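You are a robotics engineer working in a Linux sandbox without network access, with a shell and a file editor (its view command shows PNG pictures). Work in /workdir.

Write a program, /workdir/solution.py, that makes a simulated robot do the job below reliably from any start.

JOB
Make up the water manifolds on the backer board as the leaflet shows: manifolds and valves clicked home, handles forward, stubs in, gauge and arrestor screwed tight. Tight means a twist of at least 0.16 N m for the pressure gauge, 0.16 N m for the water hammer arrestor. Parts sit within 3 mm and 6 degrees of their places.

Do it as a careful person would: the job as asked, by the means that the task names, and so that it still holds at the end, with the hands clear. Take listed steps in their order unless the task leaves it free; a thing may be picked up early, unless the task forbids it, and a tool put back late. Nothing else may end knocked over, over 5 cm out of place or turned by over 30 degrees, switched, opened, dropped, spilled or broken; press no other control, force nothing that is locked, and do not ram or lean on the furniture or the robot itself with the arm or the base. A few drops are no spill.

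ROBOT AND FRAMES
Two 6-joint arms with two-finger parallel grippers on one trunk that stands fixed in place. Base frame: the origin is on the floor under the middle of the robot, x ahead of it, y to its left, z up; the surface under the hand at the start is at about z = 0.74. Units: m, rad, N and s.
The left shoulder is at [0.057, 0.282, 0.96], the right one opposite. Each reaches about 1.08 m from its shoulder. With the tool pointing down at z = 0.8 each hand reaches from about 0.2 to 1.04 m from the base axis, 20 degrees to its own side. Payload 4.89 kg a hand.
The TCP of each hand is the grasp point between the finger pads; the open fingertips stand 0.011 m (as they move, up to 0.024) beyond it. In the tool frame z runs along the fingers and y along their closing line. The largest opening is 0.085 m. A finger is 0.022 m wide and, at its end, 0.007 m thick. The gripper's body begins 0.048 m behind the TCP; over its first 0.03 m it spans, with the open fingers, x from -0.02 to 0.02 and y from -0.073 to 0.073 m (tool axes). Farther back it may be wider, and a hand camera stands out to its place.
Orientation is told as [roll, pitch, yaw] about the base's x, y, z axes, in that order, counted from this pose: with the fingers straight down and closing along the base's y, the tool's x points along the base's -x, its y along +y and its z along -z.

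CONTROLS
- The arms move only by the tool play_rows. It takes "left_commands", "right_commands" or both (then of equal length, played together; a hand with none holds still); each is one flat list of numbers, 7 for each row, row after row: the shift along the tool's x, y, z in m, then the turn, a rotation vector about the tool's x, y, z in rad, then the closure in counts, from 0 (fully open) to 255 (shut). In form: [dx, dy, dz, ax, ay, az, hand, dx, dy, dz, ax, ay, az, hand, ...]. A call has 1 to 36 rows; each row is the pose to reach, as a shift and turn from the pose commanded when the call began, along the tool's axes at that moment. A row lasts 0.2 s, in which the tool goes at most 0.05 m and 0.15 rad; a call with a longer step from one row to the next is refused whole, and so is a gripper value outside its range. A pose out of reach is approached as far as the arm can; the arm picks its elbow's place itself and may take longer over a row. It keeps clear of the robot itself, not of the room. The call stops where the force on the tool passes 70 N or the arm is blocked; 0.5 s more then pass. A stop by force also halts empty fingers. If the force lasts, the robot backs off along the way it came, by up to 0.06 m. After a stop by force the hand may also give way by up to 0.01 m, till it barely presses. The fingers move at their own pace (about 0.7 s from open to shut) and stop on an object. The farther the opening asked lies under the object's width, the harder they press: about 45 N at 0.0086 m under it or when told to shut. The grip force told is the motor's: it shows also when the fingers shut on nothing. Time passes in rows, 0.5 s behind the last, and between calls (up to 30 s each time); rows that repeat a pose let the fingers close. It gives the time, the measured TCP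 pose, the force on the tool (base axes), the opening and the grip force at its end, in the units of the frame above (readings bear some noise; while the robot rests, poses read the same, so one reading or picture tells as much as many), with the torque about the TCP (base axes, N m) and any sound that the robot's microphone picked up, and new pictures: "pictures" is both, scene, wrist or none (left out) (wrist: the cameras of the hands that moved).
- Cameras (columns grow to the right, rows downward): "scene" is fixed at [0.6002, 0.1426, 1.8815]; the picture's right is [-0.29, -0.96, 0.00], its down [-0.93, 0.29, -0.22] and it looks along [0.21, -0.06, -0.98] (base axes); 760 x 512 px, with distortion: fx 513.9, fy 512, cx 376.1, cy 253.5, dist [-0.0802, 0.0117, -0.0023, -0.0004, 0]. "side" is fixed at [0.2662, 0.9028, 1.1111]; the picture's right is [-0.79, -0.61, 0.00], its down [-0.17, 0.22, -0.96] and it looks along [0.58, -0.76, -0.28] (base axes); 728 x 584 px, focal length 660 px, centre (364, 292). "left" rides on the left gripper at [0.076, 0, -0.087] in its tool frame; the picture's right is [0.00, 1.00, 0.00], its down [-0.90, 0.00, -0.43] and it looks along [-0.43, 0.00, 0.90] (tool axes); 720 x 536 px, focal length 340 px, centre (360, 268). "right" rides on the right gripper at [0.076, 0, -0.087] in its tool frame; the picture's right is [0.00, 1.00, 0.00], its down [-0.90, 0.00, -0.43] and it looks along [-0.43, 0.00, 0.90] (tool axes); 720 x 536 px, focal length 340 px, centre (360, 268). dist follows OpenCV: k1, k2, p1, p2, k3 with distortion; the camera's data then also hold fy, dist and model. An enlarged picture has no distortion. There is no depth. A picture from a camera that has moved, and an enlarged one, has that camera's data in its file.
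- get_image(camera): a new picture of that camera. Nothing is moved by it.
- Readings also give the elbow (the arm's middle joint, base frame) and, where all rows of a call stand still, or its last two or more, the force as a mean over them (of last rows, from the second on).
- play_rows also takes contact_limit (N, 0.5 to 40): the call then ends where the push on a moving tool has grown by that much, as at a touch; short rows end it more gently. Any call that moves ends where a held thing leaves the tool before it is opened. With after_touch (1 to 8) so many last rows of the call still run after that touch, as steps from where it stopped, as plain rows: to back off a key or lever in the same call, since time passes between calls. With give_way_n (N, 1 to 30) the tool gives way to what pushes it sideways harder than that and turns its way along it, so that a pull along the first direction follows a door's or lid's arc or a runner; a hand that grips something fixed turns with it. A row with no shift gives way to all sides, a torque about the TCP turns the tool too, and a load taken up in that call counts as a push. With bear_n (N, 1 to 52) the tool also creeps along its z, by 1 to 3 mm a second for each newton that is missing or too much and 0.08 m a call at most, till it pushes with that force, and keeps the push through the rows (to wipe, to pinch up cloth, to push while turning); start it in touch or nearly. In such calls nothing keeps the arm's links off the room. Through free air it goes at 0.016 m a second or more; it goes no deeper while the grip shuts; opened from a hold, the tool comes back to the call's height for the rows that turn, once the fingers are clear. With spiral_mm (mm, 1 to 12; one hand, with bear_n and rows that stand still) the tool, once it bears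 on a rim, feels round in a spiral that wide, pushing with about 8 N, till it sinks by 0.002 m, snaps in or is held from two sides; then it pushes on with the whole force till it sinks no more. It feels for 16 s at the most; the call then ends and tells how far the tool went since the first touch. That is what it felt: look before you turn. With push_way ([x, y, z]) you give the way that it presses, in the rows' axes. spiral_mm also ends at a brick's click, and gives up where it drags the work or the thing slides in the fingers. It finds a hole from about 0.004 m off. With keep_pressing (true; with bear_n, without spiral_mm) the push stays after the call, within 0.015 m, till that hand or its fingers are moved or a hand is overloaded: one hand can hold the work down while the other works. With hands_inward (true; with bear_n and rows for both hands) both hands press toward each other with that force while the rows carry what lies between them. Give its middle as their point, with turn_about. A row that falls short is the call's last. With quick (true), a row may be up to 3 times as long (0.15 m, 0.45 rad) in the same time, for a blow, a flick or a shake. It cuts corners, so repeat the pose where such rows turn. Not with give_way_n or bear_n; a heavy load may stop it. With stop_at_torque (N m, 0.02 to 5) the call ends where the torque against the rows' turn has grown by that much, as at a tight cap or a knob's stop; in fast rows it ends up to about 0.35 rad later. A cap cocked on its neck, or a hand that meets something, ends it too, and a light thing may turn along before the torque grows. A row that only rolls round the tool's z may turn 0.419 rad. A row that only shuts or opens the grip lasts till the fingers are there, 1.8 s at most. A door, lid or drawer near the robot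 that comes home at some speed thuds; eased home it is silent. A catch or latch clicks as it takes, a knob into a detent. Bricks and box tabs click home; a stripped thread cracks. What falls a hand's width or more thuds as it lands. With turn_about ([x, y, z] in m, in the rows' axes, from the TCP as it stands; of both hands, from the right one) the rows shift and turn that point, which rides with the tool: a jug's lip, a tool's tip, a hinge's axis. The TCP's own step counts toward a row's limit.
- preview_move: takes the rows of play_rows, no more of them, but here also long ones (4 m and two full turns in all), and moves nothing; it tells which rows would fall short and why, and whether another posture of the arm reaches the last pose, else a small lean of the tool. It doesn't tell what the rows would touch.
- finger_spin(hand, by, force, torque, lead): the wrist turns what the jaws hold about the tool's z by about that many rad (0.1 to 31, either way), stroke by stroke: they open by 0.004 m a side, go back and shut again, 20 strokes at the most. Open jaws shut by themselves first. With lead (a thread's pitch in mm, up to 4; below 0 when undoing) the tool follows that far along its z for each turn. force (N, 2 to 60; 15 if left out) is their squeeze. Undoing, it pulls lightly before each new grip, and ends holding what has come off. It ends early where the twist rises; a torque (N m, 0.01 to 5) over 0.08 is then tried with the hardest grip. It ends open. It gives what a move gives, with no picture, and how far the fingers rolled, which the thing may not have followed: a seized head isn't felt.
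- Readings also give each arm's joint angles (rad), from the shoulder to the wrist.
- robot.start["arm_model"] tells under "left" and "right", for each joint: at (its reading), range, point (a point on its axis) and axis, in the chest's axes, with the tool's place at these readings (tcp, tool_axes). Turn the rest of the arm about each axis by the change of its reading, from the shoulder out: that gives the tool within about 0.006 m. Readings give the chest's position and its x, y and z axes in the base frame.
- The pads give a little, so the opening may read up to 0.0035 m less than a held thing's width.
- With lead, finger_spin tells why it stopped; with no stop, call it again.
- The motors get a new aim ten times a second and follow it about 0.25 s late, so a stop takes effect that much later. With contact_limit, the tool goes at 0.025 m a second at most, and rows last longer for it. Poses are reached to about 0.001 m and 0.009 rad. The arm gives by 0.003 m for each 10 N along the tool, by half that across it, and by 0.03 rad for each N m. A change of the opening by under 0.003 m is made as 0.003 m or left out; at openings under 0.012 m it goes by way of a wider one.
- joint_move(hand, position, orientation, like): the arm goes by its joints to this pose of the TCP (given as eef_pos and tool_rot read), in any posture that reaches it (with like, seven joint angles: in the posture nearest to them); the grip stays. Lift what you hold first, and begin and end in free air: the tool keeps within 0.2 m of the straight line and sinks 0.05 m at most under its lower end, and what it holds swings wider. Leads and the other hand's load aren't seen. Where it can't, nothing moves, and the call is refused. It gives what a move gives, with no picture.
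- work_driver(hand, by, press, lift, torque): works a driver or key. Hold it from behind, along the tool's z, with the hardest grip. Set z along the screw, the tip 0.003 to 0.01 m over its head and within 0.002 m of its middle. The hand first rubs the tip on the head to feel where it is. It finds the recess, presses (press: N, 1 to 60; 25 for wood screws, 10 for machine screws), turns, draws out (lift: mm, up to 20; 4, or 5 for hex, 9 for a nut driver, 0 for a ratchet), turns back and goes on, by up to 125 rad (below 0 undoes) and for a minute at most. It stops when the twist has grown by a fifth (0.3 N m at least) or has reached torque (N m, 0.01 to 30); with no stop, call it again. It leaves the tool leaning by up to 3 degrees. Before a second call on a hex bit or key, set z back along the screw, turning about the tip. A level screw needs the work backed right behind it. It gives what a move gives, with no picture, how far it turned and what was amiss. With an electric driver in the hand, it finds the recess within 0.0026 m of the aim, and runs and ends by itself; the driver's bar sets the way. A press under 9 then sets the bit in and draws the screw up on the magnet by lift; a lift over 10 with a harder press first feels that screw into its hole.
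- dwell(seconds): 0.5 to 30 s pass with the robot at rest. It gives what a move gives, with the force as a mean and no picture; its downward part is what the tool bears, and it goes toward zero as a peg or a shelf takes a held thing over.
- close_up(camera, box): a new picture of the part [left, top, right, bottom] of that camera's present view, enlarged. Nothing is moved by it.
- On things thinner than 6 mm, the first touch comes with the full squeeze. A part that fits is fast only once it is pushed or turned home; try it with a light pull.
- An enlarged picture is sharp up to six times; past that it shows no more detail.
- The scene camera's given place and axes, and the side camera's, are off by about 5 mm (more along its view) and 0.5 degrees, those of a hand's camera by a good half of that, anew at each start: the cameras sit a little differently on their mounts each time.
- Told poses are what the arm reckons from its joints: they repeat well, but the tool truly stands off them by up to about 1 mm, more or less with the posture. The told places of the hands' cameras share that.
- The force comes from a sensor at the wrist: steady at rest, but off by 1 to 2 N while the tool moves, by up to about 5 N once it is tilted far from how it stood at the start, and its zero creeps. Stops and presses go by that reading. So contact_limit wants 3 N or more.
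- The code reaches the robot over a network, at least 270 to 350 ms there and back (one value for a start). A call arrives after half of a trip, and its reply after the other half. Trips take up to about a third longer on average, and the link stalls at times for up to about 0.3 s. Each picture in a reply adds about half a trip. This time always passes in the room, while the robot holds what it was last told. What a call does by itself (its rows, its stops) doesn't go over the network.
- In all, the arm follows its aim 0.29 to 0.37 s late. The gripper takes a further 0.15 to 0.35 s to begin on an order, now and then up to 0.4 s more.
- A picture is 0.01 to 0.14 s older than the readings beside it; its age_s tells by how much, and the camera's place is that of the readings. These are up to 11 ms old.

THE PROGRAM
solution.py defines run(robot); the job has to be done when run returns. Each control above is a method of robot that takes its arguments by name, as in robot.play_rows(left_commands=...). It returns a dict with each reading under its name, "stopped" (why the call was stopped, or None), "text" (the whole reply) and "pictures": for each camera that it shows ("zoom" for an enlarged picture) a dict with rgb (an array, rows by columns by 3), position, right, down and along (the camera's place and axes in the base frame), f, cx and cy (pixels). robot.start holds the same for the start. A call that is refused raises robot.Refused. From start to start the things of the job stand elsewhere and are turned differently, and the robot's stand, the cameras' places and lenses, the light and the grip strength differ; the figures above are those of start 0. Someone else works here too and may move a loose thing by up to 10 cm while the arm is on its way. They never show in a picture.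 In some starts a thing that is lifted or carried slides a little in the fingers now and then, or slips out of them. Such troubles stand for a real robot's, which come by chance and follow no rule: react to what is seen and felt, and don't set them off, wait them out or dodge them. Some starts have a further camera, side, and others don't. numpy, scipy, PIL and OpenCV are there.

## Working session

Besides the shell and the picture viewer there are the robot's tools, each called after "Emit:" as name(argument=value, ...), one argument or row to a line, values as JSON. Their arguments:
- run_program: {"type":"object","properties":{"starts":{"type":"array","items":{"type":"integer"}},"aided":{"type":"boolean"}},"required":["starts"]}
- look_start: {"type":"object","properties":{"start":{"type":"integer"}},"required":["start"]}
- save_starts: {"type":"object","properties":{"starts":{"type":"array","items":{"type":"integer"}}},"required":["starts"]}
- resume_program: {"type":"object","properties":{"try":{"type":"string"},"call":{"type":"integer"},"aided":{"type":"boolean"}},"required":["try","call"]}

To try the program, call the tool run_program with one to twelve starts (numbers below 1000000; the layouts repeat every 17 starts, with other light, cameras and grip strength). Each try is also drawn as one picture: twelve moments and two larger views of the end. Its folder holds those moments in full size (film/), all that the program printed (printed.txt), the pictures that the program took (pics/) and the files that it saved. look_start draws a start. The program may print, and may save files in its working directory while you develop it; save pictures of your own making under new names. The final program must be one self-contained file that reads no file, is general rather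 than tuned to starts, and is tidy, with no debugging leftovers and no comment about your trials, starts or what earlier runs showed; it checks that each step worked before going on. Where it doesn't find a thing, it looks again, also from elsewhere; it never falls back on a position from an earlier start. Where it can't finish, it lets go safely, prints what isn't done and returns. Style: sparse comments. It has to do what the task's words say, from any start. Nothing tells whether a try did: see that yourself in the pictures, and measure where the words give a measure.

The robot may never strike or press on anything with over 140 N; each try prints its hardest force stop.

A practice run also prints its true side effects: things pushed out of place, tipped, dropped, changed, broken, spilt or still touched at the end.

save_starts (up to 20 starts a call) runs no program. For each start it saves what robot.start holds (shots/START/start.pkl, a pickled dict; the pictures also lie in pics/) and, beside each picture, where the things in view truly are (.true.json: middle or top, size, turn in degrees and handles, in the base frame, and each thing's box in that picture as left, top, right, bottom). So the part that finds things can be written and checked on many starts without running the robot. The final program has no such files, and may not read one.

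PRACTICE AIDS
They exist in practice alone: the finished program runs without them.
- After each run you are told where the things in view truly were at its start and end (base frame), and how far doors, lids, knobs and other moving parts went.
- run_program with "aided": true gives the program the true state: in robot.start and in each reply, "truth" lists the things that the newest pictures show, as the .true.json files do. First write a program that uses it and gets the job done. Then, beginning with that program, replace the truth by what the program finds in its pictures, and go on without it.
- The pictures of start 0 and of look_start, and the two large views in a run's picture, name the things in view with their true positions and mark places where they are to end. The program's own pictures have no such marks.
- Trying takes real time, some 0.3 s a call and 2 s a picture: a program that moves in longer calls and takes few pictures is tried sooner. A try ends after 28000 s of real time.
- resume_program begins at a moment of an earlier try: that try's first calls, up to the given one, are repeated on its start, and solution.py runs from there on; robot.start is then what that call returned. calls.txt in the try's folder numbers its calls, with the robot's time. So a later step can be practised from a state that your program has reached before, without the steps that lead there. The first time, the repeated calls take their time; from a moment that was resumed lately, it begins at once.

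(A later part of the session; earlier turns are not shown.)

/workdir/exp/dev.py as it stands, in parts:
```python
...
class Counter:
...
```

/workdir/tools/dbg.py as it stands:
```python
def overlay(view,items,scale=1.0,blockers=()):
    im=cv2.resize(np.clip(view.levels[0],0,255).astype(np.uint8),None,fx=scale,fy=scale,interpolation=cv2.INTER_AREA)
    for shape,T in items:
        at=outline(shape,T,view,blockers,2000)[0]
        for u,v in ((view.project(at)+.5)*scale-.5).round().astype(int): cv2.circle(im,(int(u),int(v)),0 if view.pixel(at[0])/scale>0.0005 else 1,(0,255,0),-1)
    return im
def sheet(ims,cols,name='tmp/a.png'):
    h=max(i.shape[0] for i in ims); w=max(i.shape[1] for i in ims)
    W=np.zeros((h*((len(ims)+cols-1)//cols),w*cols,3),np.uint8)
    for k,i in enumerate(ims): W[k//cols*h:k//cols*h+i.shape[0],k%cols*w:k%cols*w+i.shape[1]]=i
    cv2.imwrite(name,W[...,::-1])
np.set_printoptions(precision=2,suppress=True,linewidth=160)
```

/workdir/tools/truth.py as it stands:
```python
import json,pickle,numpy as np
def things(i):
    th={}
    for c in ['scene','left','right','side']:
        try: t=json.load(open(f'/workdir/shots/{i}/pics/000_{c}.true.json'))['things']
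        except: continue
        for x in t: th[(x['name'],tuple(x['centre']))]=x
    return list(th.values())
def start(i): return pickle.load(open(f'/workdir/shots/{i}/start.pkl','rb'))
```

```bash
cd /workdir; cat src/g_*.py
```

```text
# ---------------------------------------------------------------- what is where, and getting about

DETOURS = ((0, 0), (0.03, 0), (0.06, 0), (0.1, 0.02), (0.04, 0.1), (0.15, 0.08), (0.1, 0.2), (0.25, 0.25))


class Bench:
    def __init__(self, robot):
        self.robot, self.top = robot, 0.74
        self.arms = [Arm(robot, 'left'), Arm(robot, 'right')]
        self.kinds = make_kinds()
        self.board, self.leaflet, self.block = (Thing(self.kinds[key]) for key in ('board', 'leaflet', 'block'))
        keys = [('manifold', BLUE), ('manifold', RED), 'arrestor', 'gauge']
        keys += [(sort, colour) for sort in ('valve', 'stub') for colour in (BLUE, RED) for _ in OUTLETS[colour]]
        self.parts = [Thing(self.kinds[key]) for key in keys]
        self.front, self.right, self.left = 0.4, -0.7, 0.7
        self.tints, self.scene_mount, self.bad_spots = {}, np.eye(4), []

    def things(self, *without):
        held = [arm.held for arm in self.arms]
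        return [thing for thing in (self.board, self.leaflet, self.block, *self.parts)
                if thing.T is not None and thing not in without and thing not in held]

    def loose(self):
        return [part for part in self.parts if part.place is None]

    def bodies(self, *without):
        return [thing.body for thing in self.things(*without)]

    def terrain(self, *without):
        return Terrain(self.things(*without), self.top, self.right - 0.055)

    def levelled(self, T):
        return shift([T[0, 3], T[1, 3], self.top]) @ turn(EZ, np.arctan2(T[1, 0], T[0, 0]))

    def move_board(self, T):
        self.board.T = self.levelled(T)
        for part in self.parts:
            if part.place is not None:
                part.T = self.board.T @ part.place

    def free_room(self, arm, tools, terrain, heights, width):
        """Clearance of the arm and of what it carries, which stays over the bench; and what is in reach."""
        points = np.vstack(gripper_points(round(width / MM)))
        room, reachable = arm_room(arm, tools, terrain)
        if arm.held:
            shape = arm.held.shape
            points = np.vstack([points, apply(arm.in_hand, np.vstack([shape.skin[:250], shape.corners[::5]]))])
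            room = np.minimum(room, tools[:, 0, 3] - self.front - 0.04)
        return np.minimum(room, terrain.room(heights, apply(tools, points))), reachable

    def route(self, arm, goal, width):
        """The legs of a free way to the goal, as low and as direct as may be."""
        terrain, ends = self.terrain(), np.array([arm.tool, goal])

        def detour(T, up, back):
            for more in (0, 0.02, 0.05, 0.1):
                via = shift(up * EZ - (back + more * (up > 0)) * unit((T[:3, 3] - arm.base) * [1, 1, 0])) @ T
                if arm.joints(via)[1] or not up:
                    break
            return via

        @functools.cache
        def leg(a, b, margin):
            heights = getattr(terrain, margin)
            least = np.minimum(self.free_room(arm, ends, terrain, heights, width)[0] - 1.5 * MM, 0)
            for straight in (True, False):
                path = arm.path(vias[a], vias[b], straight)
                near = norm(path[:, None, :3, 3] - ends[:, :3, 3], axis=2)
                room, reachable = self.free_room(arm, path, terrain, heights, width)
                if (room >= ((near < 0.045) * least).min(1)).all() and (reachable | (near < 0.02).any(1)).all():
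                    return [path]
            return None

        vias = {(k, way): detour(ends[k], *way) for k in (0, 1) for way in DETOURS}
        for margin in ('ample', 'coarse'):
            for one, two in sorted(itertools.product(DETOURS, repeat=2), key=np.sum):
                stops = list(dict.fromkeys([(0, DETOURS[0]), (0, one), (1, two), (1, DETOURS[0])]))
                if all(leg(a, b, margin) for a, b in zip(stops, stops[1:])):
                    return [leg(a, b, margin)[0] for a, b in zip(stops, stops[1:])]
        raise Setback(f'there is no free way for the {arm.name} hand')

    def travel(self, arm, goal, opening=None):
        if goal is not arm.home:
            self.park(self.arms[arm is self.arms[0]])
        for _ in range(3):
            legs = self.route(arm, goal, max(arm.width, opening or 0))
            stopped = arm.play([row for path in legs for row in paced(path, 0.7 if arm.held else 1)] + [goal], opening)
            far, turned = gap(arm.tool, goal)
            if stopped or far < 8 * MM and turned < 3 * DEG:
                break
        if far > 8 * MM or turned > 3 * DEG:
            raise Setback(f'the {arm.name} hand did not get there ({stopped})')

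    def park(self, arm):
        if gap(arm.tool, arm.home)[0] > 0.02:
            self.travel(arm, arm.home)


# ---------------------------------------------------------------- looking

class Lookout(Bench):
    def enlarge(self, camera, picture, points, aim=np.eye(4)):
        """An enlarged picture around these points, given how the camera has moved since `picture`."""
        local = apply(inv(aim @ camera_pose(picture)), points)
        local[:, 2] = np.maximum(local[:, 2], 0.02)
        lens = np.array([[picture['f'], 0, picture['cx']], [0, picture.get('fy', picture['f']), picture['cy']], EZ])
        uv = cv2.projectPoints(local, np.zeros(3), np.zeros(3), lens, picture.get('dist', np.zeros(5)))[0][:, 0]
        size = np.array(picture['rgb'].shape[1::-1])
        uv = np.clip(uv, 0, size)
        half = size / 2 * np.clip((np.ptp(uv, axis=0) / size).max(), 1 / 5, 1)
        middle = np.clip((uv.min(0) + uv.max(0)) / 2, half, size - half)
        corners = np.r_[middle - half, middle + half].round().astype(int).tolist()
        return self.robot.close_up(camera=camera, box=corners)['pictures']['zoom']

    def hand_view(self, arm, points, margin=0.015):
        points = (np.asarray(points)[:, None] + margin * np.vstack([np.eye(3), -np.eye(3)])).reshape(-1, 3)
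        picture = self.enlarge(arm.name, arm.picture, points, arm.tool @ arm.camera @ inv(camera_pose(arm.picture)))
        view = View(picture, self.tints.get(arm.name), arm.mount)
        arm.camera_places.append(inv(arm.tool) @ view.told)
        arm.tool = view.told @ inv(arm.told_camera)
        view.blockers = [(gripper_shape(round(arm.width / MM)), arm.tool)]
        if view.tint is None:
            view.tint = bench_tint([view], self.top, self.bodies())
        return view

    def scene_view(self):
        """The whole bench from the scene camera, in enlarged tiles, with both hands out of the way."""
        for arm in self.arms:
            self.park(arm)
        whole = self.robot.start['pictures']['scene']
        xs, ys = np.linspace(0.4, 1.15, 3), np.linspace(-0.72, 0.75, 5)
        tiles = [grid(xs[i:i + 2] + [-0.02, 0.02], ys[j:j + 2] + [-0.02, 0.02], self.top).reshape(-1, 3)
                 for i in range(2) for j in range(4)]
        bench = grid([0.35, 1.45], [-0.82, 0.82], self.top).reshape(-1, 3)
        local = apply(inv(camera_pose(whole)), bench)
        picture = stitched([self.enlarge('scene', whole, points) for points in (bench, *tiles)],
                           local[:, :2] / local[:, 2:], 1100)
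        view = View(picture, None, self.scene_mount)
        view.tint = bench_tint([view], self.top, self.bodies())
        view.blockers = [(gripper_shape(round(arm.width / MM)), arm.tool) for arm in self.arms]
        return view

    def go_and_look(self, arm, target, distance, heading=0, tilt=0):
        """Brings the hand's camera to look at a point; heading and tilt are wishes, counted from the arm's own."""
        headings, tilts, scales = (a.ravel() for a in np.meshgrid(
            np.arange(-180, 180, 15) * DEG, np.arange(-30, 61, 15) * DEG, [1, 1.25, 1.6]))
        tools = turn(EZ, headings) @ turn(EY, -tilts) @ DOWN
        aim = apply(arm.camera, np.outer(scales * distance, unit([0, -0.13, 1])))
        tools[:, :3, 3] = target - np.einsum('nij,nj->ni', tools[:, :3, :3], aim)
        terrain = self.terrain()
        room, reachable = self.free_room(arm, tools, terrain, terrain.ample, FULL_WIDTH)
        off = np.angle(np.exp(1j * (headings - np.arctan2(*(target - arm.base)[1::-1]) + arm.side * heading)))
        cost = np.where(reachable & (room > 0.01), abs(off) + abs(tilts - tilt) + scales, np.inf)
        if cost.min() == np.inf:
            raise Setback(f'the {arm.name} hand finds no place to look from')
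        self.travel(arm, tools[cost.argmin()], FULL_WIDTH)

    def calibrate(self, arm):
        """Finds how the hand's camera really sits, from several views of the board. Gives the board's pose."""
        board, views = self.board, []
        for heading, tilt in np.array([(0, 20), (70, -10), (0, -20), (-70, 10), (-140, -15)]) * DEG:
            self.go_and_look(arm, board.middle + 0.05 * arm.side * EY, 0.3, heading, tilt)
            views.append(self.hand_view(arm, apply(board.T, board.shape.corners)))
        tint, others = bench_tint(views, self.top, self.bodies()), self.bodies(board)
        for view in views:
            view.tint = tint
        T = board.kind.relocate(board.T, views[1:3], RESTING, others)[0]
        T, mount = fit_mount(board.shape, self.levelled(T), views, arm.mount, others)
        agreement = [board.kind.refine(T, [view], RESTING / 20, others)[1] for view in views]
        log('calibrate', arm.name, T[:3, 3] * 1e3, mount[:3, 3] * 1e3, rotvec(mount) / DEG, np.array(agreement))
        if np.sort(agreement)[1] < FOUND:
            raise Lost(board)
        arm.mount, self.tints[arm.name] = mount, tint
        return self.levelled(T)

    def get_bearings(self):
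        """Calibrates both hand cameras, then the scene camera against them."""
        seen = self.board.T
        for arm in self.arms:
            if arm.name not in self.tints:
                T = self.calibrate(arm)
                for thing in self.things():
                    thing.T = T @ inv(seen) @ thing.T
                scene = camera_pose(self.robot.start['pictures']['scene'])
                self.scene_mount, seen = inv(scene) @ T @ inv(seen) @ scene @ self.scene_mount, T

    def bench_area(self):
        return np.array([[self.front - 0.02, self.right - 0.02], [self.front + 0.75, self.left + 0.02]])

    def area_round(self, point, radius):
        return np.clip(point[:2] + np.array([[-radius], [radius]]), *self.bench_area())

    def find_board(self, view, area):
        """Looks for the board together with all that is mounted on it."""
        kind, mounted = self.board.kind, [part for part in self.parts if part.place is not None]
        if mounted:
            solids = list(zip(kind.shape.solids, kind.shape.stuff))
            solids += [(apply(part.place, corners), stuff) for part in mounted
                       for corners, stuff in zip(part.shape.solids, part.shape.stuff)]
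            kind = Kind(kind.name, Shape(solids, 7), BLUE)
        for T, _ in kind.search(view, self.top, area, 1, self.bodies(self.board, *mounted)):
            self.move_board(T)
            return True
        return False

    def find_parts(self, kind, count, view, area, fallen, known):
        """Up to `count` loose parts of a kind as (pose, sureness)."""
        ways = [(kind, self.top, None)]
        if kind.sort == 'stub':
            ways = [(self.kinds['stub top', kind.stuff], self.top + BLOCK_TOP, None)] + ways * fallen
        if fallen:
            terrain = Terrain(known, self.top, -np.inf)
            ways.append((kind, self.top, terrain))
            ways += [(self.kinds['fallen gauge'], self.top, terrain)] * (kind is self.kinds['gauge'])
        found = []
        for way, floor, terrain in ways:
            for T, sure in way.search(view, floor, area, count, [thing.body for thing in known], terrain):
                found.append((T, sure - 0.05 * bool(terrain)))
        best = []
        for T, sure in sorted(found, key=lambda pair: -pair[1]):
            if all(norm(apply(T, kind.shape.middle) - apply(U, kind.shape.middle)) > 0.03 for U, _ in best):
                best.append((T, sure))
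        return best[:count]

    def spot(self, view, area, missing, fallen):
        """Looks for the missing things in one view; gives those that are still missing."""
        if self.board in missing and self.find_board(view, area):
            missing = [thing for thing in missing if thing is not self.board]
        for kind in self.kinds.values():
            wanted = [part for part in self.loose() if part in missing and part.kind is kind]
            if wanted:
                found = self.find_parts(kind, len(wanted), view, area, fallen, self.things(*missing))
                log('spot', kind.name, len(wanted), *[(T[:3, 3] * 1e3, sure) for T, sure in found])
                for part, (T, _) in zip(wanted, found):
                    part.T, missing = T, [thing for thing in missing if thing is not part]
        return missing

    def place_block(self):
        """Puts the block's holes under the stubs that stand in it."""
        stubs = np.array([part.middle * [1, 1, 0] for part in self.loose() if part.T is not None
                          and part.kind.sort == 'stub' and abs(part.T[2, 2]) > 0.98
                          and abs(part.middle[2] - self.top - 57 * MM) < 6 * MM])
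        if len(stubs) >= 2:
            poses = (shift(stubs[0]) @ turn(EZ, np.arange(90) * 2 * DEG)[:, None] @ shift(-HOLES)).reshape(-1, 4, 4)
            miss = norm(apply(poses, HOLES)[:, :, None] - stubs, axis=-1).min(1).clip(0, 0.02).sum(1)
            if self.block.T is not None:
                miss += 0.1 * norm(poses[:, :2, 3] - self.block.T[:2, 3], axis=1)
            self.block.T = self.levelled(poses[miss.argmin()])

    def survey(self, lost=()):
        """Checks what is known against the scene camera and looks for the rest."""
        view, first = self.scene_view(), self.board.T is None
        if first:
            self.front, self.right, self.left = find_edges(view, self.top)
        missing = []
        for thing in (self.board, *self.loose()):
            if thing.T is None or thing in lost:
                missing.append(thing)
            else:
                T, sure = thing.kind.refine(thing.T, [view], RESTING, self.bodies(thing, *lost))
                missing += [thing] * bool(sure < FOUND or gap(T, thing.T)[0] > 10 * MM)
        if self.board in missing and self.find_board(view, self.bench_area()):
            missing.remove(self.board)
        if self.leaflet.T is None:
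            self.leaflet.T = find_leaflet(view, self.top, self.bodies())
        view.blockers += [self.leaflet.body] * (self.leaflet.T is not None)
        for fallen in (False, True)[not first:]:
            missing = self.spot(view, self.bench_area(), missing, fallen)
            self.place_block()
        log('survey', [thing.name for thing in missing], view=view, bodies=self.bodies(self.leaflet))
        hints = [thing.middle for thing in missing if thing.T is not None]
        for thing in missing:
            if thing in lost and thing is not self.board:
                thing.T = None
        self.sweep([thing for thing in missing if thing.T is None or thing in lost], hints)

    def sweep(self, missing, hints):
        """Looks for missing things with the hand cameras: first where they were, then all over the bench."""
        stations = grid(self.front + np.array([0.12, 0.4]), np.linspace(self.left - 0.15, self.right + 0.15, 5), 0)
        stations = [point * [1, 1, 0] for point in hints] + list(stations.swapaxes(0, 1).reshape(-1, 3))
        for heading, tilt in ((0, 15 * DEG), (90 * DEG, 0)):
            for point in stations:
                if not missing:
                    return
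                arm = self.arms[int(point[1] < 0)]
                try:
                    self.go_and_look(arm, point + self.top * EZ, 0.33, heading, tilt)
                except Setback:
                    continue
                view = self.hand_view(arm, [point + self.top * EZ], 0.3)
                view.blockers += [self.leaflet.body] * (self.leaflet.T is not None)
                missing = self.spot(view, self.area_round(point, 0.25), missing, True)
                log('sweep', point, [thing.name for thing in missing], view=view, bodies=self.bodies(self.leaflet))
                self.place_block()
```

```bash
cd /workdir; cat src/h_*.py src/i_*.py src/j_*.py
```

```text
# ---------------------------------------------------------------- choosing how to move a part

HOVER, LIFT, PLAY = 65 * MM, 45 * MM, 7 * MM
MOST_LEAN = 62 * DEG
SEAT_LEAN = {'manifold': 32 * DEG, 'valve': 32 * DEG, 'stub': 47 * DEG, 'screw': 1 * DEG}
Move = collections.namedtuple('Move', 'cost arm tool width target final')


@functools.cache
def grips(kind):
    """Tool poses in the part's frame that keep the hand clear of the rest of it, with widths and costs."""
    shape, found = kind.shape, []
    for hold in kind.holds:
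        most = 180 if kind.sort == 'screw' else 90
        roll, tilt, depth = (a.ravel() for a in np.meshgrid(
            np.arange(hold.rolls) * 2 * np.pi / hold.rolls, np.arange(-most, most + 1, 15) * DEG,
            np.array([10, 7.5, 5.5, 3, 1]) * MM))
        width = hold.width * MM
        tools = (shift(np.array(hold.at) * MM) @ hold.frame @ turn(EZ, roll) @ turn(EY, tilt) @ DOWN
                 @ shift(np.outer(depth - fingertip(width), EZ)))
        good = (depth * abs(np.sin(tilt)) + 8.5 * MM * abs(np.cos(tilt)) > 5.4 * MM) & ((depth > 5 * MM) | (width < 0.02))
        for opening in (width + 4 * MM, width + 2 * PLAY):
            for points, least in zip(gripper_points(round(opening / MM)), (1 * MM, 4 * MM)):
                for k in np.flatnonzero(good):
                    at = apply(tools[k], points)
                    at = at[(abs(at - shape.middle) < np.ptp(shape.corners, axis=0) / 2 + least).all(1)]
                    good[k] = (shape.distance(at) > least).all()
        cost = hold.cost + (10 * MM - depth) * 60
        if kind.sort == 'valve':
            cost += 0.5 * ramp(-tools[:, 1, 0], 0.5, -0.3)
        found.append((tools[good], np.full(good.sum(), width), cost[good]))
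    return [np.concatenate(column) for column in zip(*found)]


def lean_cost(tools):
    slope = lean(tools @ DOWN)
    return np.where(slope < MOST_LEAN, slope + slope ** 2, np.inf)


def strain(arm, tools, widths, terrain):
    """What it costs to take or leave a part at these tool poses; infinite where it cannot be done."""
    cost, widths = lean_cost(tools), np.broadcast_to(widths, len(tools))
    for back, up in ((0, 0), (HOVER, 0), (0, LIFT)):
        k = np.flatnonzero(cost < np.inf)
        if len(k):
            room, reachable = arm_room(arm, shift(up * EZ) @ tools[k] @ shift(-back * EZ), terrain)
            cost[k[(room < 0) | ~reachable]] = np.inf
    for width in np.unique(widths):
        for back, play in ((0, 0), (0, PLAY), (HOVER / 4, PLAY), (HOVER / 2, PLAY), (HOVER, PLAY)):
            k = np.flatnonzero((cost < np.inf) & (widths == width))
            if len(k):
                room = hand_room(tools[k] @ shift(-back * EZ), width + 2 * play, terrain)
                cost[k] += np.where(room > 0.5 * MM, 0.1 * ramp(room, 4 * MM, 0), np.inf)
    q = arm.joints(tools)[0]
    slack = np.minimum(q - JOINT_LOW, JOINT_HIGH - q)
    return cost + 0.6 * ramp(slack, 0.45, 0).sum(-1) + 0.05 * abs(q[..., 5])


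class Planner:
    """Finds a way to a seat: in one move, or by putting the part on the bench and gripping it anew."""

    def __init__(self, bench, part, seat):
        self.bench, self.part, self.kind = bench, part, part.kind
        self.terrain = bench.terrain(part)
        self.seats = seat @ turn(EZ, np.arange(24 if part.kind.round else 1) * 15 * DEG)
        self.known = {}

    def takes(self, arm, T):
        key = arm.name, T.tobytes()
            tools, widths, costs = grips(self.kind)
            self.known[key] = costs + strain(arm, T @ tools, widths, self.terrain)

    def move(self, source, targets, final):
        tools, widths, _ = grips(self.kind)
        moves = []
        for arm, twin in itertools.product(self.bench.arms, self.kind.twins):
            take = self.takes(arm, source @ twin)
            target, k = (a.ravel() for a in np.meshgrid(np.arange(len(targets)), np.flatnonzero(take < np.inf)))
            ends = targets[target] @ tools[k]
            order = np.argsort(take[k] + lean_cost(ends))
            order = order[lean(ends[order] @ DOWN) < (SEAT_LEAN[self.kind.sort] if final else MOST_LEAN)]
            order = order[arm.joints(ends[order])[1]] if len(order) else order
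            for n in range(0, min(len(order), 900), 150):
                chunk = order[n:n + 150]
                cost = take[k[chunk]] + strain(arm, ends[chunk], widths[k[chunk]], self.terrain)
                if cost.min() < np.inf:
                    best = chunk[cost.argmin()]
                    moves.append(Move(cost.min(), arm, source @ twin @ tools[k[best]], widths[k[best]],
                                      targets[target[best]] @ inv(twin), final))
                    break
        return min(moves, key=lambda move: move.cost, default=None)

    def stands(self, rest, near):
        """Batches of poses on free spots of the bench, the handiest spots first."""
        bench, terrain, shape = self.bench, self.terrain, self.part.shape
        spots = grid(np.arange(bench.front + 0.07, 1.0, 0.02), np.arange(bench.right + 0.08, bench.left - 0.08, 0.02),
                     bench.top).reshape(-1, 3)
        space = terrain.height(ndimage.distance_transform_edt(terrain.fine < bench.top + 5 * MM) * terrain.CELL, spots)
        for spot in bench.bad_spots:
            space = np.minimum(space, norm((spots - spot)[:, :2], axis=1) - 0.04)
        reach = np.min([norm((spots - arm.base)[:, :2], axis=1) for arm in bench.arms], axis=0)
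        edge = np.min([spots[:, 0] - bench.front, spots[:, 1] - bench.right, bench.left - spots[:, 1]], axis=0)
        cost = (1.2 * ramp(space, 0.1, 0.03) + ramp(edge, 0.17, 0.05) + 8 * np.maximum(abs(reach - 0.66) - 0.1, 0)
                + norm(spots - near, axis=1) + norm(spots - self.seats[0, :3, 3], axis=1))
        cost[space < 0.035] = np.inf
        outline = np.vstack([shape.corners, shape.skin[:200]])
        while cost.min() < np.inf:
            spot = spots[cost.argmin()]
            cost[norm(spots - spot, axis=1) < 0.07] = np.inf
            poses = shift(spot) @ turn(EZ, np.arange(24) * 15 * DEG) @ rest
            points = apply(poses, outline)
            free = (terrain.height(terrain.ample, points) < bench.top + 0.02) & (points[..., 0] > bench.front + 0.02)
            if free.all(1).any():
                yield poses[free.all(1)]

    def plan(self, source, legs):
        """The first move of a way with so many legs."""
        if legs == 1:
            return self.move(source, self.seats, True)
        rests = [self.kind.rests[0]]
        if legs > 2:
            rests = self.kind.rests + [self.kind.rested(LYING)] * (self.kind is self.bench.kinds['gauge'])
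        for rest in rests:
            for poses in itertools.islice(self.stands(rest, source[:3, 3]), 10):
                for _ in range(3):
                    move = self.move(source, poses, False) if len(poses) else None
                    if move is None:
                        break
                    if self.plan(move.target, legs - 1):
                        return move
                    poses = poses[[gap(self.kind.nearest(T, move.target), move.target)[1] > 40 * DEG for T in poses]]
        return None

    def put_down(self, arm):
        """A free spot for the part as it now sits in the hand."""
        T = arm.tool @ arm.in_hand
        for rest in (*(rest @ twin for rest in self.kind.rests for twin in self.kind.twins), self.kind.rested(T)):
            for poses in itertools.islice(self.stands(rest, T[:3, 3]), 10):
                if self.kind.round:
                    poses = (poses[:, None] @ turn(EZ, np.arange(12) * 30 * DEG)).reshape(-1, 4, 4)
                cost = strain(arm, poses @ inv(arm.in_hand), arm.width, self.terrain)
                if cost.min() < np.inf:
                    return poses[cost.argmin()]
        raise Setback(f'there is no place to put the {self.part.name} down')


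# ---------------------------------------------------------------- handling parts

class Hands(Lookout):
    def sight(self, arm, part):
        """Corrects a loose part's pose from a close look, searching round about if need be."""
        kind, others = part.kind, self.bodies(part)
        view = self.hand_view(arm, apply(part.T, part.shape.corners))
        T, sure = kind.relocate(part.T, [view], RESTING, others)
        if sure < SURE + 0.1:
            tilted = kind.relocate(T if sure > FOUND else part.T, [view], ANYHOW, others)
            T, sure = tilted if tilted[1] > sure + 0.06 else (T, sure)
        log('sight', part.name, sure, (apply(T, part.shape.middle) - part.middle) * 1e3, gap(kind.nearest(T, part.T), part.T)[1] / DEG, view=view, body=(part.shape, T))
        if sure < SURE:
            view = self.hand_view(arm, [part.middle], 0.15)
            for found in self.find_parts(kind, 1, view, self.area_round(part.middle, 0.15), True, self.things(part)):
                T, sure = found if found[1] > sure + 0.05 else (T, sure)
            log(' wide', sure, (apply(T, part.shape.middle) - part.middle) * 1e3, view=view, body=(part.shape, T))
        if sure < FOUND:
            raise Lost(part)
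        part.T = T

    def look_in_hand(self, arm, also=()):
        """Finds how the part sits in the fingers; gives the view."""
        part, kind = arm.held, arm.held.kind
        view = self.hand_view(arm, [*apply(arm.tool @ arm.in_hand, part.shape.corners), *also])
        expected = arm.tool @ arm.in_hand
        T, sure = kind.relocate(expected, [view], ANYHOW)
        if sure < SURE:
            slides = shift(grid(*[np.arange(-20, 21, 4) * MM] * 2, 0).reshape(-1, 3)[:, [0, 2, 1]])
            swings = about(15 * MM * EZ, turn(EY, np.arange(-75, 76, 7.5) * DEG))
            poses = (arm.tool @ slides[:, None] @ swings @ arm.in_hand).reshape(-1, 4, 4)
            scores = StuffMap(view, expected[:3, 3]).score(part.shape, poses)
            for k in np.argsort(-scores)[:40:10]:
                other = kind.refine(poses[k], [view], ANYHOW)
                T, sure = other if other[1] > sure + 0.03 else (T, sure)
        log('in hand', part.name, sure, arm.tool[:3, :3].T @ (apply(T, part.shape.middle) - apply(expected, part.shape.middle)) * 1e3, arm.tool[:3, :3].T @ rotvec(kind.nearest(T, expected) @ inv(expected)) / DEG, view=view, body=(part.shape, T))
        if sure < FOUND:
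            raise Setback(f'the {part.name} cannot be made out in the hand')
        arm.in_hand = inv(arm.tool) @ T
        view.blockers.append((part.shape, T))
        return view

    def take(self, part, move):
        """Picks the part up; gives False if the look at it calls for another plan."""
        arm, before = move.arm, part.T
        self.travel(arm, move.tool @ shift(-HOVER * EZ), move.width + 2 * PLAY)
        self.sight(arm, part)
        tool = part.kind.nearest(part.T, before) @ inv(before) @ move.tool
        far, turned = gap(tool, move.tool)
        if far > 15 * MM or turned > 10 * DEG or hand_room(tool[None], arm.opening, self.terrain(part))[0] < -1 * MM:
            return False
        arm.glide(tool @ shift(-0.7 * HOVER * EZ))
        if arm.glide(tool, contact_limit=6):
            if gap(arm.tool, tool)[0] > 5 * MM:
                self.withdraw(arm)
                raise Lost(part, 'has something in the way')
            arm.play([arm.tool @ shift(-1.5 * MM * EZ)] * 2)
        arm.grip(SHUT)
        log('grip', arm.width * 1e3, arm.force)
        if not -4 * MM < arm.width - move.width < 2.5 * MM:
            arm.grip(max(arm.width, move.width) + 2 * PLAY)
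            self.withdraw(arm)
            raise Lost(part, 'was not between the fingers')
        arm.held, arm.in_hand = part, inv(arm.tool) @ part.T
        arm.glide(shift(LIFT * EZ) @ arm.tool, 0.5)
        return True

    def aimed(self, arm, target, height):
        """The tool pose that holds the part so high over the target."""
        return shift(height * EZ) @ arm.held.kind.nearest(target, arm.tool @ arm.in_hand) @ inv(arm.in_hand)

    def aim(self, arm, target, height):
        """Brings the part over the target, provided that the hand has room all the way down."""
        tools = np.array([self.aimed(arm, target, h) for h in (height, height / 2, 0)])
        terrain = self.terrain()
        room, reachable = arm_room(arm, tools, terrain)
        if min(room.min() + 0.015, hand_room(tools, arm.width, terrain).min() + 2 * MM) < 0 or not reachable.all():
            raise Setback(f'the {arm.held.name} sits badly in the hand')
        arm.glide(tools[0], 0.4)

    def withdraw(self, arm):
        arm.glide(arm.tool @ shift(-HOVER * EZ), 0.5)

    def release(self, arm, width):
        part, arm.held = arm.held, None
        part.T = arm.tool @ arm.in_hand
        arm.play([arm.tool], width + 2 * PLAY)
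        arm.play([arm.tool])
        self.withdraw(arm)

    def stand(self, arm, target, seen=True):
        """Sets the held part down on the bench."""
        part = arm.held
        self.travel(arm, shift(30 * MM * EZ) @ target @ inv(arm.in_hand))
        if seen:
            self.look_in_hand(arm)
            self.aim(arm, target, 12 * MM)
        idle, height = arm.force, (arm.tool @ arm.in_hand)[2, 3] - target[2, 3]
        arm.creep(-(height + 6 * MM) * EZ)
        height = (arm.tool @ arm.in_hand)[2, 3] - target[2, 3]
        log('stand', height * 1e3, arm.force - idle)
        if seen and height > 6 * MM:
            self.bad_spots.append(target[:3, 3])
            arm.glide(shift(30 * MM * EZ) @ arm.tool, 0.5)
            raise Setback(f'something lies where the {part.name} was to stand')
        self.release(arm, arm.width)
        part.T = part.kind.nearest(target, part.T)
        self.sight(arm, part)


# ---------------------------------------------------------------- the job

HOSTING = np.r_[0.3 * DEG, 0.3 * DEG, 2 * DEG, 4 * MM, 4 * MM, 1 * MM]
ENGAGED = {'manifold': 14 * MM, 'screw': 12 * MM, 'valve': 21 * MM, 'stub': 21 * MM}
TIGHT, PITCH = 0.26, 1.8


class Seat:
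    """Where a part belongs, in the board's frame, and the seat of the part that it goes on."""

    def __init__(self, kind, colour, x, z, host=None):
        self.kind, self.host, self.part, self.done = kind, host, None, False
        self.place = shift(np.array([INLET_END + x, ROW[colour], CLIP_FLOOR + z]) * MM)


class Fitter(Hands):
    def __init__(self, robot):
        super().__init__(robot)
        kinds, colours = self.kinds, (BLUE, RED)
        manifolds = {colour: Seat(kinds['manifold', colour], colour, 0, 0) for colour in colours}
        screws = [Seat(kinds[key], colour, LENGTH[colour] - 30, BOSS_TOP + 1, manifolds[colour])
                  for key, colour in (('arrestor', RED), ('gauge', BLUE))]
        outlets = [(colour, x) for colour in colours for x in OUTLETS[colour]]
        valves = [Seat(kinds['valve', colour], colour, x, 67, manifolds[colour]) for colour, x in outlets]
        stubs = [Seat(kinds['stub', colour], colour, x, 123, valve) for (colour, x), valve in zip(outlets, valves)]
        self.seats = [*manifolds.values(), *screws, *valves, *stubs]

    def next_move(self, seat):
        parts = [part for part in self.loose() if part.kind is seat.kind and part.T is not None]
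        planners = [Planner(self, part, self.board.T @ seat.place) for part in parts]
        for legs in (1, 2, 3):
            moves = [(planner.plan(planner.part.T, legs), planner.part) for planner in planners]
            moves = [pair for pair in moves if pair[0]]
            if moves:
                return min(moves, key=lambda pair: pair[0].cost)
        raise Setback(f'no {seat.kind.name} is found that the hands can take')

    def locate_seat(self, seat, view):
        """The seat's pose, from how the thing that it is on appears in this view."""
        host = seat.host.part if seat.host else self.board
        T, sure = host.kind.relocate(host.T, [view], HOSTING, self.bodies(host))
        log('host', host.name, sure, (T @ inv(host.T) @ self.board.T @ seat.place - self.board.T @ seat.place)[:3, 3] * 1e3, rotvec(T @ inv(host.T)) / DEG, view=view, body=(host.shape, T))
        if sure < FOUND:
            raise Lost(self.board)
        goal = T @ inv(host.T) @ self.board.T @ seat.place
        if seat.kind.sort == 'stub':
            return pose(self.board.T[:3, :3], goal[:3, 3])
        self.move_board(T @ inv(host.T) @ self.board.T)
        return pose(self.board.T[:3, :3], goal[:3, 3])

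    def enter(self, arm, seat):
        """Lines the held part up by sight and lets it in as far as it goes with a light push."""
        sort, depth = seat.kind.sort, ENGAGED[seat.kind.sort]
        for _ in range(3):
            for height in (16 * MM, 7 * MM):
                view = self.look_in_hand(arm, [(self.board.T @ seat.place)[:3, 3] - 0.05 * EZ])
                goal = self.locate_seat(seat, view)
                self.aim(arm, goal, depth + height)

            def proud():
                return arm.tool[2, 3] - self.aimed(arm, goal, 0)[2, 3]
            idle, rim = arm.force, depth - (2.5 if sort == 'screw' else 6) * MM
            log('over', (arm.tool - self.aimed(arm, goal, 0))[:3, 3] * 1e3)
            arm.creep(-(proud() + 4 * MM) * EZ)
            arm.bear(8 if sort == 'screw' else 14)
            log('entered', (arm.tool - self.aimed(arm, goal, 0))[:3, 3] * 1e3, arm.force - idle)
            if rim < proud() < depth + 5 * MM:
                arm.unload(idle)
                arm.bear(10, 3, spiral_mm=4)
                log('spiral', (arm.tool - self.aimed(arm, goal, 0))[:3, 3] * 1e3, arm.force - idle)
            if proud() < rim:
                return goal, idle
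            arm.unload(idle)
            arm.glide(self.aimed(arm, goal, LIFT), 0.4)
        raise Setback(f'the {seat.kind.name} does not go in')

    def screw_down(self, arm):
        """Turns the held part until it is tight; gives how far it was turned."""
        rolled = 0
        for _ in range(2):
            stopped = arm.call(self.robot.finger_spin, hand=arm.name, by=16, force=25, torque=TIGHT, lead=PITCH)
            rolled += arm.reply['fingers rolled']
            if stopped:
                break
        return rolled if 'twist' in str(stopped) else 0

    def mount(self, arm, seat, target):
        part, width = arm.held, arm.width
        self.travel(arm, shift(LIFT * EZ) @ target @ inv(arm.in_hand))
        arm.heard = ''
        goal, idle = self.enter(arm, seat)
        if seat.kind.sort == 'screw':
            arm.unload(idle)
            seat.done = self.screw_down(arm) > 2 * np.pi
        elif seat.kind.sort == 'stub':
            seat.done = True
        else:
            for force in (24, 32, 38):
                if seat.kind.sort == 'valve': self.look_in_hand(arm); log(' yaw', rotvec(part.kind.nearest(arm.tool @ arm.in_hand, goal) @ inv(goal)) / DEG)
                if 'snap' not in arm.heard:
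                    arm.bear(force)
                    log('bear', force, (arm.tool - self.aimed(arm, goal, 0))[:3, 3] * 1e3, arm.force - idle)
                else: break
            seat.done = 'snap' in arm.heard
        arm.unload(idle)
        self.release(arm, width)
        view = self.hand_view(arm, apply(goal, part.shape.corners), 0.025)
        T, sure = part.kind.relocate(goal, [view], ANYHOW, self.bodies(part))
        T = part.kind.nearest(T, goal)
        log('SEATED', part.name, seat.done, sure, (apply(T, part.shape.middle) - apply(goal, part.shape.middle)) * 1e3, rotvec(T @ inv(goal)) / DEG, view=view, body=(part.shape, T))
        seat.part, part.place = part, seat.place
        self.move_board(self.board.T)

    def advance(self, seat):
        """One move towards filling the seat."""
        move, part = self.next_move(seat)
        log('move', part.name, move.arm.name, move.cost, lean(move.tool @ DOWN) / DEG, part.middle * 1e3, 'final' if move.final else move.target[:3, 3] * 1e3)
        if self.take(part, move):
            if move.final:
                self.mount(move.arm, seat, move.target)
            else:
                self.stand(move.arm, move.target)

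    def recover(self, trouble):
        """Empties the hands and looks the bench over again."""
        lost = [trouble.thing] if isinstance(trouble, Lost) else []
        for arm in self.arms:
            if arm.held:
                try:
                    self.stand(arm, Planner(self, arm.held, arm.tool).put_down(arm), seen=False)
                except Lost as loss:
                    lost.append(loss.thing)
        self.survey(lost)
        if self.board.T is None:
            raise Setback('the backer board is not found')
        self.get_bearings()

    def work(self):
        trouble = Setback('nothing is known yet')
        for seat in self.seats:
            for _ in range(14):
                if seat.part or seat.host and not seat.host.done:
                    break
                try:
                    if trouble:
                        self.recover(trouble)
                        trouble = None
                    self.advance(seat)
                except Setback as setback:
                    log('SETBACK', setback)
                    trouble = setback


def run(robot):
    fitter = Fitter(robot)
    fitter.work()
    for arm in fitter.arms:
        fitter.park(arm)
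    undone = [seat.kind.name for seat in fitter.seats if not seat.done]
    print('Not done: ' + ', '.join(undone) if undone else 'Done.')
```

```bash
cd /workdir; cat > exp/full.py <<'EOF'


_run=run
def run(robot):
    try:
        _run(Counter(robot))
    except Exception:
        traceback.print_exc(file=__import__('sys').stdout)
EOF
./mk exp/full.py; cat tools/env.py tools/ed.py tools/mont.py; cat tmp/t11.py; ls runs; ls start0/pics
```

```text
import sys,pickle,time,glob; sys.path.insert(0,'/workdir/tools')
from truth import *
for f in sorted(glob.glob('/workdir/src/[a-j]_*.py'))+['/workdir/tools/dbg.py','/workdir/tools/fake.py']: exec(compile(open(f).read(),f,'exec'))
def log(*a,**k): pass
class F:
    def __init__(s,n):
        import glob; s.p=glob.glob(f'/workdir/src/{n}_*.py')[0] if len(n)==1 else '/workdir/'+n; s.s=open(s.p).read()
    def __call__(s,a,b):
        assert s.s.count(a)>=1,('missing',a); assert s.s.count(a)==1,('many',a); s.s=s.s.replace(a,b); open(s.p,'w').write(s.s); return s
    def cut(s,a,b,new):
        i=s.s.index(a); j=s.s.index(b,i+1) if b else len(s.s); s.s=s.s[:i]+new+s.s[j:]; open(s.p,'w').write(s.s); return s
import sys
from PIL import Image, ImageDraw
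# mont.py out cols scale files...
out,cols,sc=sys.argv[1],int(sys.argv[2]),float(sys.argv[3]); fs=sys.argv[4:]
ims=[Image.open(f).convert('RGB') for f in fs]
w=int(max(i.width for i in ims)*sc); h=int(max(i.height for i in ims)*sc)
W=Image.new('RGB',(w*cols,h*((len(ims)+cols-1)//cols)))
for k,(f,i) in enumerate(zip(fs,ims)):
    i=i.resize((int(i.width*sc),int(i.height*sc)),Image.LANCZOS)
    d=ImageDraw.Draw(i); t=f.split('/')[-1][:-4]; d.rectangle([0,0,6*len(t)+4,11],fill=0); d.text((2,0),t,fill=(255,255,0))
    W.paste(i,((k%cols)*w,(k//cols)*h))
W.save(out)
exec(open('tools/env.py').read())
def tiles(run,s):
    L=pickle.load(open(f'runs/{run}_start{s}/log.pkl','rb'))
    return [l[3] for l in L if l[0]=='tile'] if run=='004' else [p[1] for p in L['pics']]
def log(*a,**k):
    if a[0]=='spot': print(a[1].split()[-1][:5],*[f'{x[1]:.2f}' for x in a[3:]],end='; ')
    if a[0]=='survey': print(a[1],end=' ')
for run,s in (('004',0),('006',8),('004',12),('004',13),('006',3),('006',5)):
    b=Fitter(Replay(start(s),tiles(run,s))); b.sweep=lambda *a:None; t=time.time(); b.survey(); print(round(time.time()-t))
    pickle.dump([(t.T) for t in (b.board,b.leaflet,b.block,*b.parts)]+[(b.front,b.right,b.left)],open(f'tmp/lay{s}.pkl','wb'))
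002_start0
003_start2
004_start0
004_start12
004_start13
004_start8
005_start2
006_start13
006_start3
006_start5
006_start8
007_start5
008_start5
009_start5
010_start5
011_start5
012_start5
013_start5
014_start5
000_left.json
000_left.png
000_right.json
000_right.png
000_scene.json
000_scene.png
000_side.json
000_side.png
```

View /workdir/start0/pics/000_scene.png

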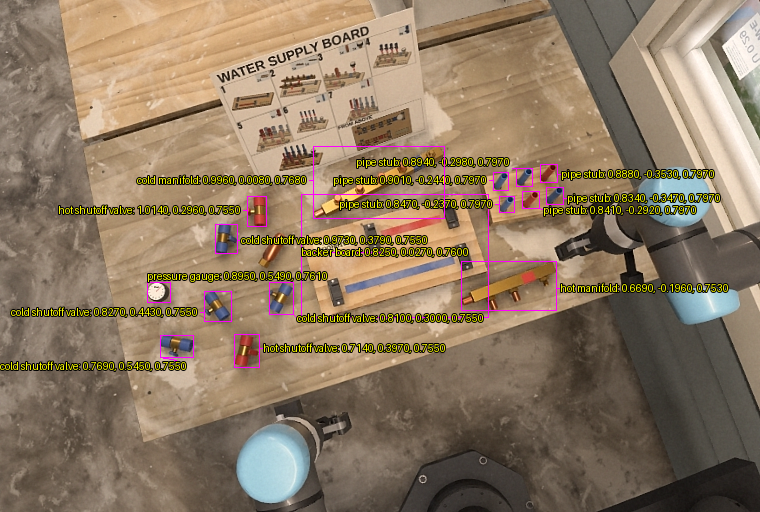

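Emit:
run_program(
  starts=[5,3],
)

```text
start 5: the program ran to its end; ended at 1256 s after 652 calls; force stops 0; side effects: none; picture: runs/015_start5/film.png
truly, at the start (base frame, m): backer board middle [0.696, 0.043, 0.76], turned -90.0 degrees; pipe stub middle [0.574, -0.227, 0.797], turned 165.0 degrees; pipe stub middle [0.612, -0.294, 0.797], turned 165.0 degrees; pipe stub middle [0.546, -0.333, 0.797], turned 165.0 degrees; pipe stub middle [0.626, -0.241, 0.797], turned 165.0 degrees; pipe stub middle [0.56, -0.28, 0.797], turned 165.0 degrees; pipe stub middle [0.598, -0.347, 0.797], turned 165.0 degrees; cold manifold middle [0.831, 0.079, 0.768], turned 87.0 degrees; cold shutoff valve middle [0.682, 0.487, 0.755], turned -15.0 degrees; cold shutoff valve middle [0.646, 0.365, 0.755], turned 136.0 degrees; cold shutoff valve middle [0.547, 0.134, 0.755], turned 102.0 degrees; cold shutoff valve middle [0.544, 0.265, 0.755], turned 155.0 degrees; pressure gauge middle [0.914, 0.089, 0.761], turned -175.0 degrees; hot manifold middle [0.999, -0.341, 0.753], turned 41.0 degrees; hot shutoff valve middle [0.782, 0.325, 0.755], turned -40.0 degrees; hot shutoff valve middle [0.916, 0.222, 0.755], turned 176.0 degrees
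truly, at the end (base frame, m): backer board middle [0.695, 0.045, 0.76], turned -90.0 degrees; pipe stub middle [0.574, -0.227, 0.797], turned 165.0 degrees; pipe stub middle [0.745, -0.005, 0.889], turned -178.0 degrees; pipe stub middle [0.546, -0.333, 0.797], turned 165.0 degrees; pipe stub middle [0.626, -0.241, 0.797], turned 165.0 degrees; pipe stub middle [0.646, 0.16, 0.889], turned -161.0 degrees; pipe stub middle [0.646, 0.105, 0.889], turned -156.0 degrees; cold manifold middle [0.745, 0.056, 0.794], turned -90.0 degrees; cold shutoff valve middle [0.738, 0.104, 0.833], turned 97.0 degrees; cold shutoff valve middle [0.737, 0.05, 0.833], turned 91.0 degrees; cold shutoff valve middle [0.737, -0.005, 0.833], turned -89.0 degrees; cold shutoff valve middle [0.738, 0.16, 0.833], turned 90.0 degrees; pressure gauge middle [0.685, -0.215, 0.761], turned 11.0 degrees; hot manifold middle [0.645, 0.112, 0.794], turned -90.0 degrees; hot shutoff valve middle [0.639, 0.161, 0.833], turned -91.0 degrees; hot shutoff valve middle [0.638, 0.105, 0.833], turned -90.0 degrees
 hand hot valve 0.8931 [ 0.08 -0.03 -0.  ] [0.12 0.38 0.  ] [118]
1102  yaw [-0.06  0.3   0.18] 
1106 bear 24 [ 0.82 -0.17  5.21] [-2.93  0.59 20.67] 
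1106 in hand hot valve 0.8881 [ 0.24 -0.03 -0.13] [-0.04  0.77 -0.21] [119]
1106  yaw [-0.12  0.69  0.34] 
   > play_rows ['heard: snap']
1109 bear 32 [ 1.25 -0.52  0.45] [-3.68  0.26 27.43] 
1109 in hand hot valve 0.8875 [ 0.18 -0.01 -0.22] [-0.1   0.78 -0.21] [120]
1109  yaw [0.04 1.25 0.52] 
1119 SEATED hot valve True 0.8672 [ 0.39 -0.64  1.11] [0.37 1.34 0.66] [121]
1119 move cold stub right 0.01602 0.5367 [ 610.93 -293.91  797.05] final 
1127 sight cold stub 0.9811 [-0.21  0.1  -0.04] 0.1189 [122]
1134 grip 15.1 [0.04 0.71 0.06] 
1141 in hand cold stub 0.9813 [-0.54 -0.01  0.2 ] [ 0.   -0.23 -0.  ] [123]
1141 host cold valve 0.7646 [-2.01 -1.26  0.  ] [ 0.03  0.   -0.06] [124]
1143 in hand cold stub 0.9876 [ 0.05 -0.01 -0.07] [-0.08  0.02 -0.  ] [125]
1143 host cold valve 0.8464 [-1.75 -1.12  0.05] [ 0.02  0.01 -0.05] [126]
1145 over [-0.02 -0.22 28.03] 
1154 entered [-0.52 -0.41  0.03] [-1.27 -1.79 13.84] 
1162 SEATED cold stub True 0.9837 [ 0.58 -0.05 -0.82] [ 0.21 -0.64  0.  ] [127]
1162 move hot stub left 0.0182 0.6938 [ 558.18 -280.41  797.01] final 
1172 sight hot stub 0.9946 [ 3.4   0.5  -0.01] 0.5767 [128]
1179 grip 15.7 [ 0.17 -0.6   1.91] 
1187 in hand hot stub 0.9918 [ 0.13 -0.62 -0.51] [-0.05 -0.14  0.  ] [129]
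1187 host hot valve 0.8214 [-0.5  -0.25  0.1 ] [-0.02  0.   -0.05] [130]
1190 in hand hot stub 0.9922 [-0.11  0.01  0.16] [ 0.01  0.1  -0.  ] [131]
1190 host hot valve 0.8493 [-0.36 -0.19  0.12] [-0.03  0.01 -0.03] [132]
1192 over [-0.15  0.23 28.13] 
1201 entered [ 0.15 -0.27 -0.17] [-1.97  0.17 11.46] 
1207 SEATED hot stub True 0.9904 [ 0.75 -0.47 -0.36] [-0.06 -0.43  0.  ] [133]
1207 move hot stub right 0.01995 0.8357 [ 595.99 -347.24  797.1 ] final 
1214 sight hot stub 0.9993 [0.43 0.35 0.  ] 0.729 [134]
1222 grip 15.7 [ 0.45  0.76 -0.27] 
1230 in hand hot stub 0.9753 [-0.26  0.09 -0.31] [ 0.47 -0.14  0.  ] [135]
1230 host hot valve 0.7783 [-1.22 -1.54 -0.01] [ 0.05  0.02 -0.11] [136]
1232 in hand hot stub 0.9632 [ 0.01  0.04 -0.02] [-0.05  0.03 -0.  ] [137]
1232 host hot valve 0.7823 [-1.33 -1.5   0.  ] [ 0.05  0.03 -0.09] [138]
1235 over [-0.55  0.03 27.43] 
1243 entered [-0.15 -0.17  0.33] [-0.93 -1.75 13.95] 
1251 SEATED hot stub True 0.9947 [ 0.79 -0.04  0.02] [0.3  0.03 0.  ] [139]
Not done: pressure gauge, cold valve, cold valve, cold valve, cold stub, cold stub, cold stub

start 3: the program ran to its end; ended at 1296 s after 750 calls; force stops 0; side effects: none; picture: runs/015_start3/film.png
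truly, at the start (base frame, m): backer board middle [0.762, -0.016, 0.76], turned -94.0 degrees; pipe stub middle [0.818, -0.295, 0.797], turned -173.0 degrees; pipe stub middle [0.878, -0.344, 0.797], turned -173.0 degrees; pipe stub middle [0.83, -0.404, 0.797], turned -173.0 degrees; pipe stub middle [0.871, -0.289, 0.797], turned -173.0 degrees; pipe stub middle [0.824, -0.35, 0.797], turned -173.0 degrees; pipe stub middle [0.884, -0.398, 0.797], turned -173.0 degrees; cold manifold middle [0.954, -0.035, 0.768], turned -74.0 degrees; cold shutoff valve middle [0.646, 0.417, 0.755], turned -151.0 degrees; cold shutoff valve middle [0.78, 0.282, 0.755], turned -61.0 degrees; cold shutoff valve middle [0.62, 0.305, 0.755], turned -63.0 degrees; cold shutoff valve middle [0.915, 0.34, 0.755], turned 138.0 degrees; pressure gauge middle [0.754, 0.389, 0.761], turned -91.0 degrees; hot manifold middle [1.001, -0.382, 0.753], turned 69.0 degrees; hot shutoff valve middle [0.815, 0.502, 0.755], turned 158.0 degrees; hot shutoff valve middle [0.938, 0.21, 0.755], turned -27.0 degrees
truly, at the end (base frame, m): backer board middle [0.763, -0.016, 0.76], turned -94.0 degrees; pipe stub middle [0.814, 0.04, 0.889], turned -153.0 degrees; pipe stub middle [0.812, -0.015, 0.889], turned -141.0 degrees; pipe stub middle [0.83, -0.404, 0.797], turned -173.0 degrees; pipe stub middle [0.82, 0.094, 0.889], turned -145.0 degrees; pipe stub middle [0.824, -0.35, 0.797], turned -173.0 degrees; pipe stub middle [0.884, -0.398, 0.797], turned -173.0 degrees; cold manifold middle [0.813, -0.009, 0.794], turned -94.0 degrees; cold shutoff valve middle [0.76, 0.296, 0.772], turned -171.0 degrees; cold shutoff valve middle [0.814, 0.095, 0.833], turned -95.0 degrees; cold shutoff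 valve middle [0.809, 0.04, 0.833], turned -95.0 degrees; cold shutoff valve middle [0.806, -0.015, 0.833], turned -93.0 degrees; pressure gauge middle [0.803, -0.145, 0.822], turned -177.0 degrees; hot manifold middle [0.717, 0.053, 0.794], turned -94.0 degrees; hot shutoff valve middle [0.713, 0.103, 0.833], turned 78.0 degrees; hot shutoff valve middle [0.709, 0.047, 0.833], turned 87.0 degrees
 right 0.6638 15.06 [ 868.4  -288.68  796.97] final 
1128 sight cold stub 0.9688 [ 2.21 -0.4  -0.06] 0.5186 [128]
1136 grip 15.6 [-0.61  0.13  0.31] 
1143 in hand cold stub 0.9988 [-0.55 -0.09  0.79] [-0.32  0.34  0.08] [129]
1143 host cold valve 0.8656 [ 0.34 -0.93 -0.  ] [ 0.02  0.01 -0.07] [130]
1145 in hand cold stub 0.9532 [-0.42  0.    0.05] [ 0.05 -0.72 -0.01] [131]
1145 host cold valve 0.8903 [ 0.12 -0.65  0.04] [ 0.01  0.01 -0.03] [132]
1147 over [ 0.43  0.22 27.77] 
1156 entered [ 0.43  0.81 -0.73] [-0.6  -0.36 11.89] 
1164 SEATED cold stub True 0.9851 [ 0.96  0.34 -1.47] [ 0.51 -1.15  0.  ] [133]
1164 move cold stub left 2.699 30.6 [ 814.93 -294.42  796.97] final 
1174 sight cold stub 0.9419 [ 3.34 -1.61 -0.03] 0.1053 [134]
1182 grip 15.6 [-0.63  0.06  1.59] 
1189 in hand cold stub 0.9924 [-0.19 -0.02  0.99] [-0.22  1.45  0.14] [135]
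1189 host cold valve 0.919 [ 1.16 -0.48 -0.01] [ 0.01  0.   -0.07] [136]
1191 in hand cold stub 0.9324 [-0.82 -0.02  0.57] [ 0.08 -0.98 -0.05] [137]
1191 host cold valve 0.9422 [ 1.04 -0.73  0.02] [ 0.01  0.   -0.05] [138]
1193 over [-0.58  0.44 27.18] 
1199 entered [-1.28  0.73 19.78] [-1.53  0.54 10.53] 
   > play_rows ['the left tool went since the first touch: [-0.0011, 0.0, -0.0003]']
1219 spiral [-2.88  0.37 19.68] [-0.03  0.66  7.8 ] 
1224 in hand cold stub 0.9539 [ 1.44  0.45 -0.48] [-0.74  5.54  0.46] [139]
1224 host cold valve 0.8973 [-0.38 -1.2  -0.01] [ 0.01 -0.01 -0.04] [140]
1226 in hand cold stub 0.9736 [ 0.25  0.01 -0.09] [ 0.03  0.81 -0.03] [141]
1226 host cold valve 0.9094 [-0.12 -1.19  0.01] [ 0.02 -0.02 -0.04] [142]
1228 over [-0.38  0.58 27.73] 
1237 entered [-0.29  0.17 -1.37] [-0.1   0.32  9.14] 
1247 SEATED cold stub True 0.9926 [ 0.79 -0.8  -0.79] [-0.92 -3.2   0.  ] [143]
1247 move cold stub right 0.01742 0.5409 [ 874.45 -343.34  796.97] final 
1255 sight cold stub 0.9832 [ 2.72 -0.42 -0.03] 0.3356 [144]
1263 grip 15.1 [ 0.41 -0.46  0.99] 
1270 in hand cold stub 0.9922 [-0.07  0.21  0.26] [-0.11  0.55  0.  ] [145]
1270 host cold valve 0.836 [-0.01 -0.62 -0.02] [ 0.    0.   -0.05] [146]
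1272 in hand cold stub 0.9981 [ 0.1  -0.01 -0.11] [-0.02 -0.02  0.  ] [147]
1272 host cold valve 0.8476 [-0.17 -0.58  0.01] [-0.    0.   -0.02] [148]
1274 over [-0.27 -0.4  27.88] 
1283 entered [-0.17 -0.4  -0.52] [-0.99 -0.29 11.71] 
1291 SEATED cold stub True 0.9956 [ 0.34  0.16 -1.12] [ 0.54 -0.66 -0.  ] [149]
Not done: water hammer arrestor, cold valve, hot valve, hot valve, cold stub, hot stub, hot stub
```

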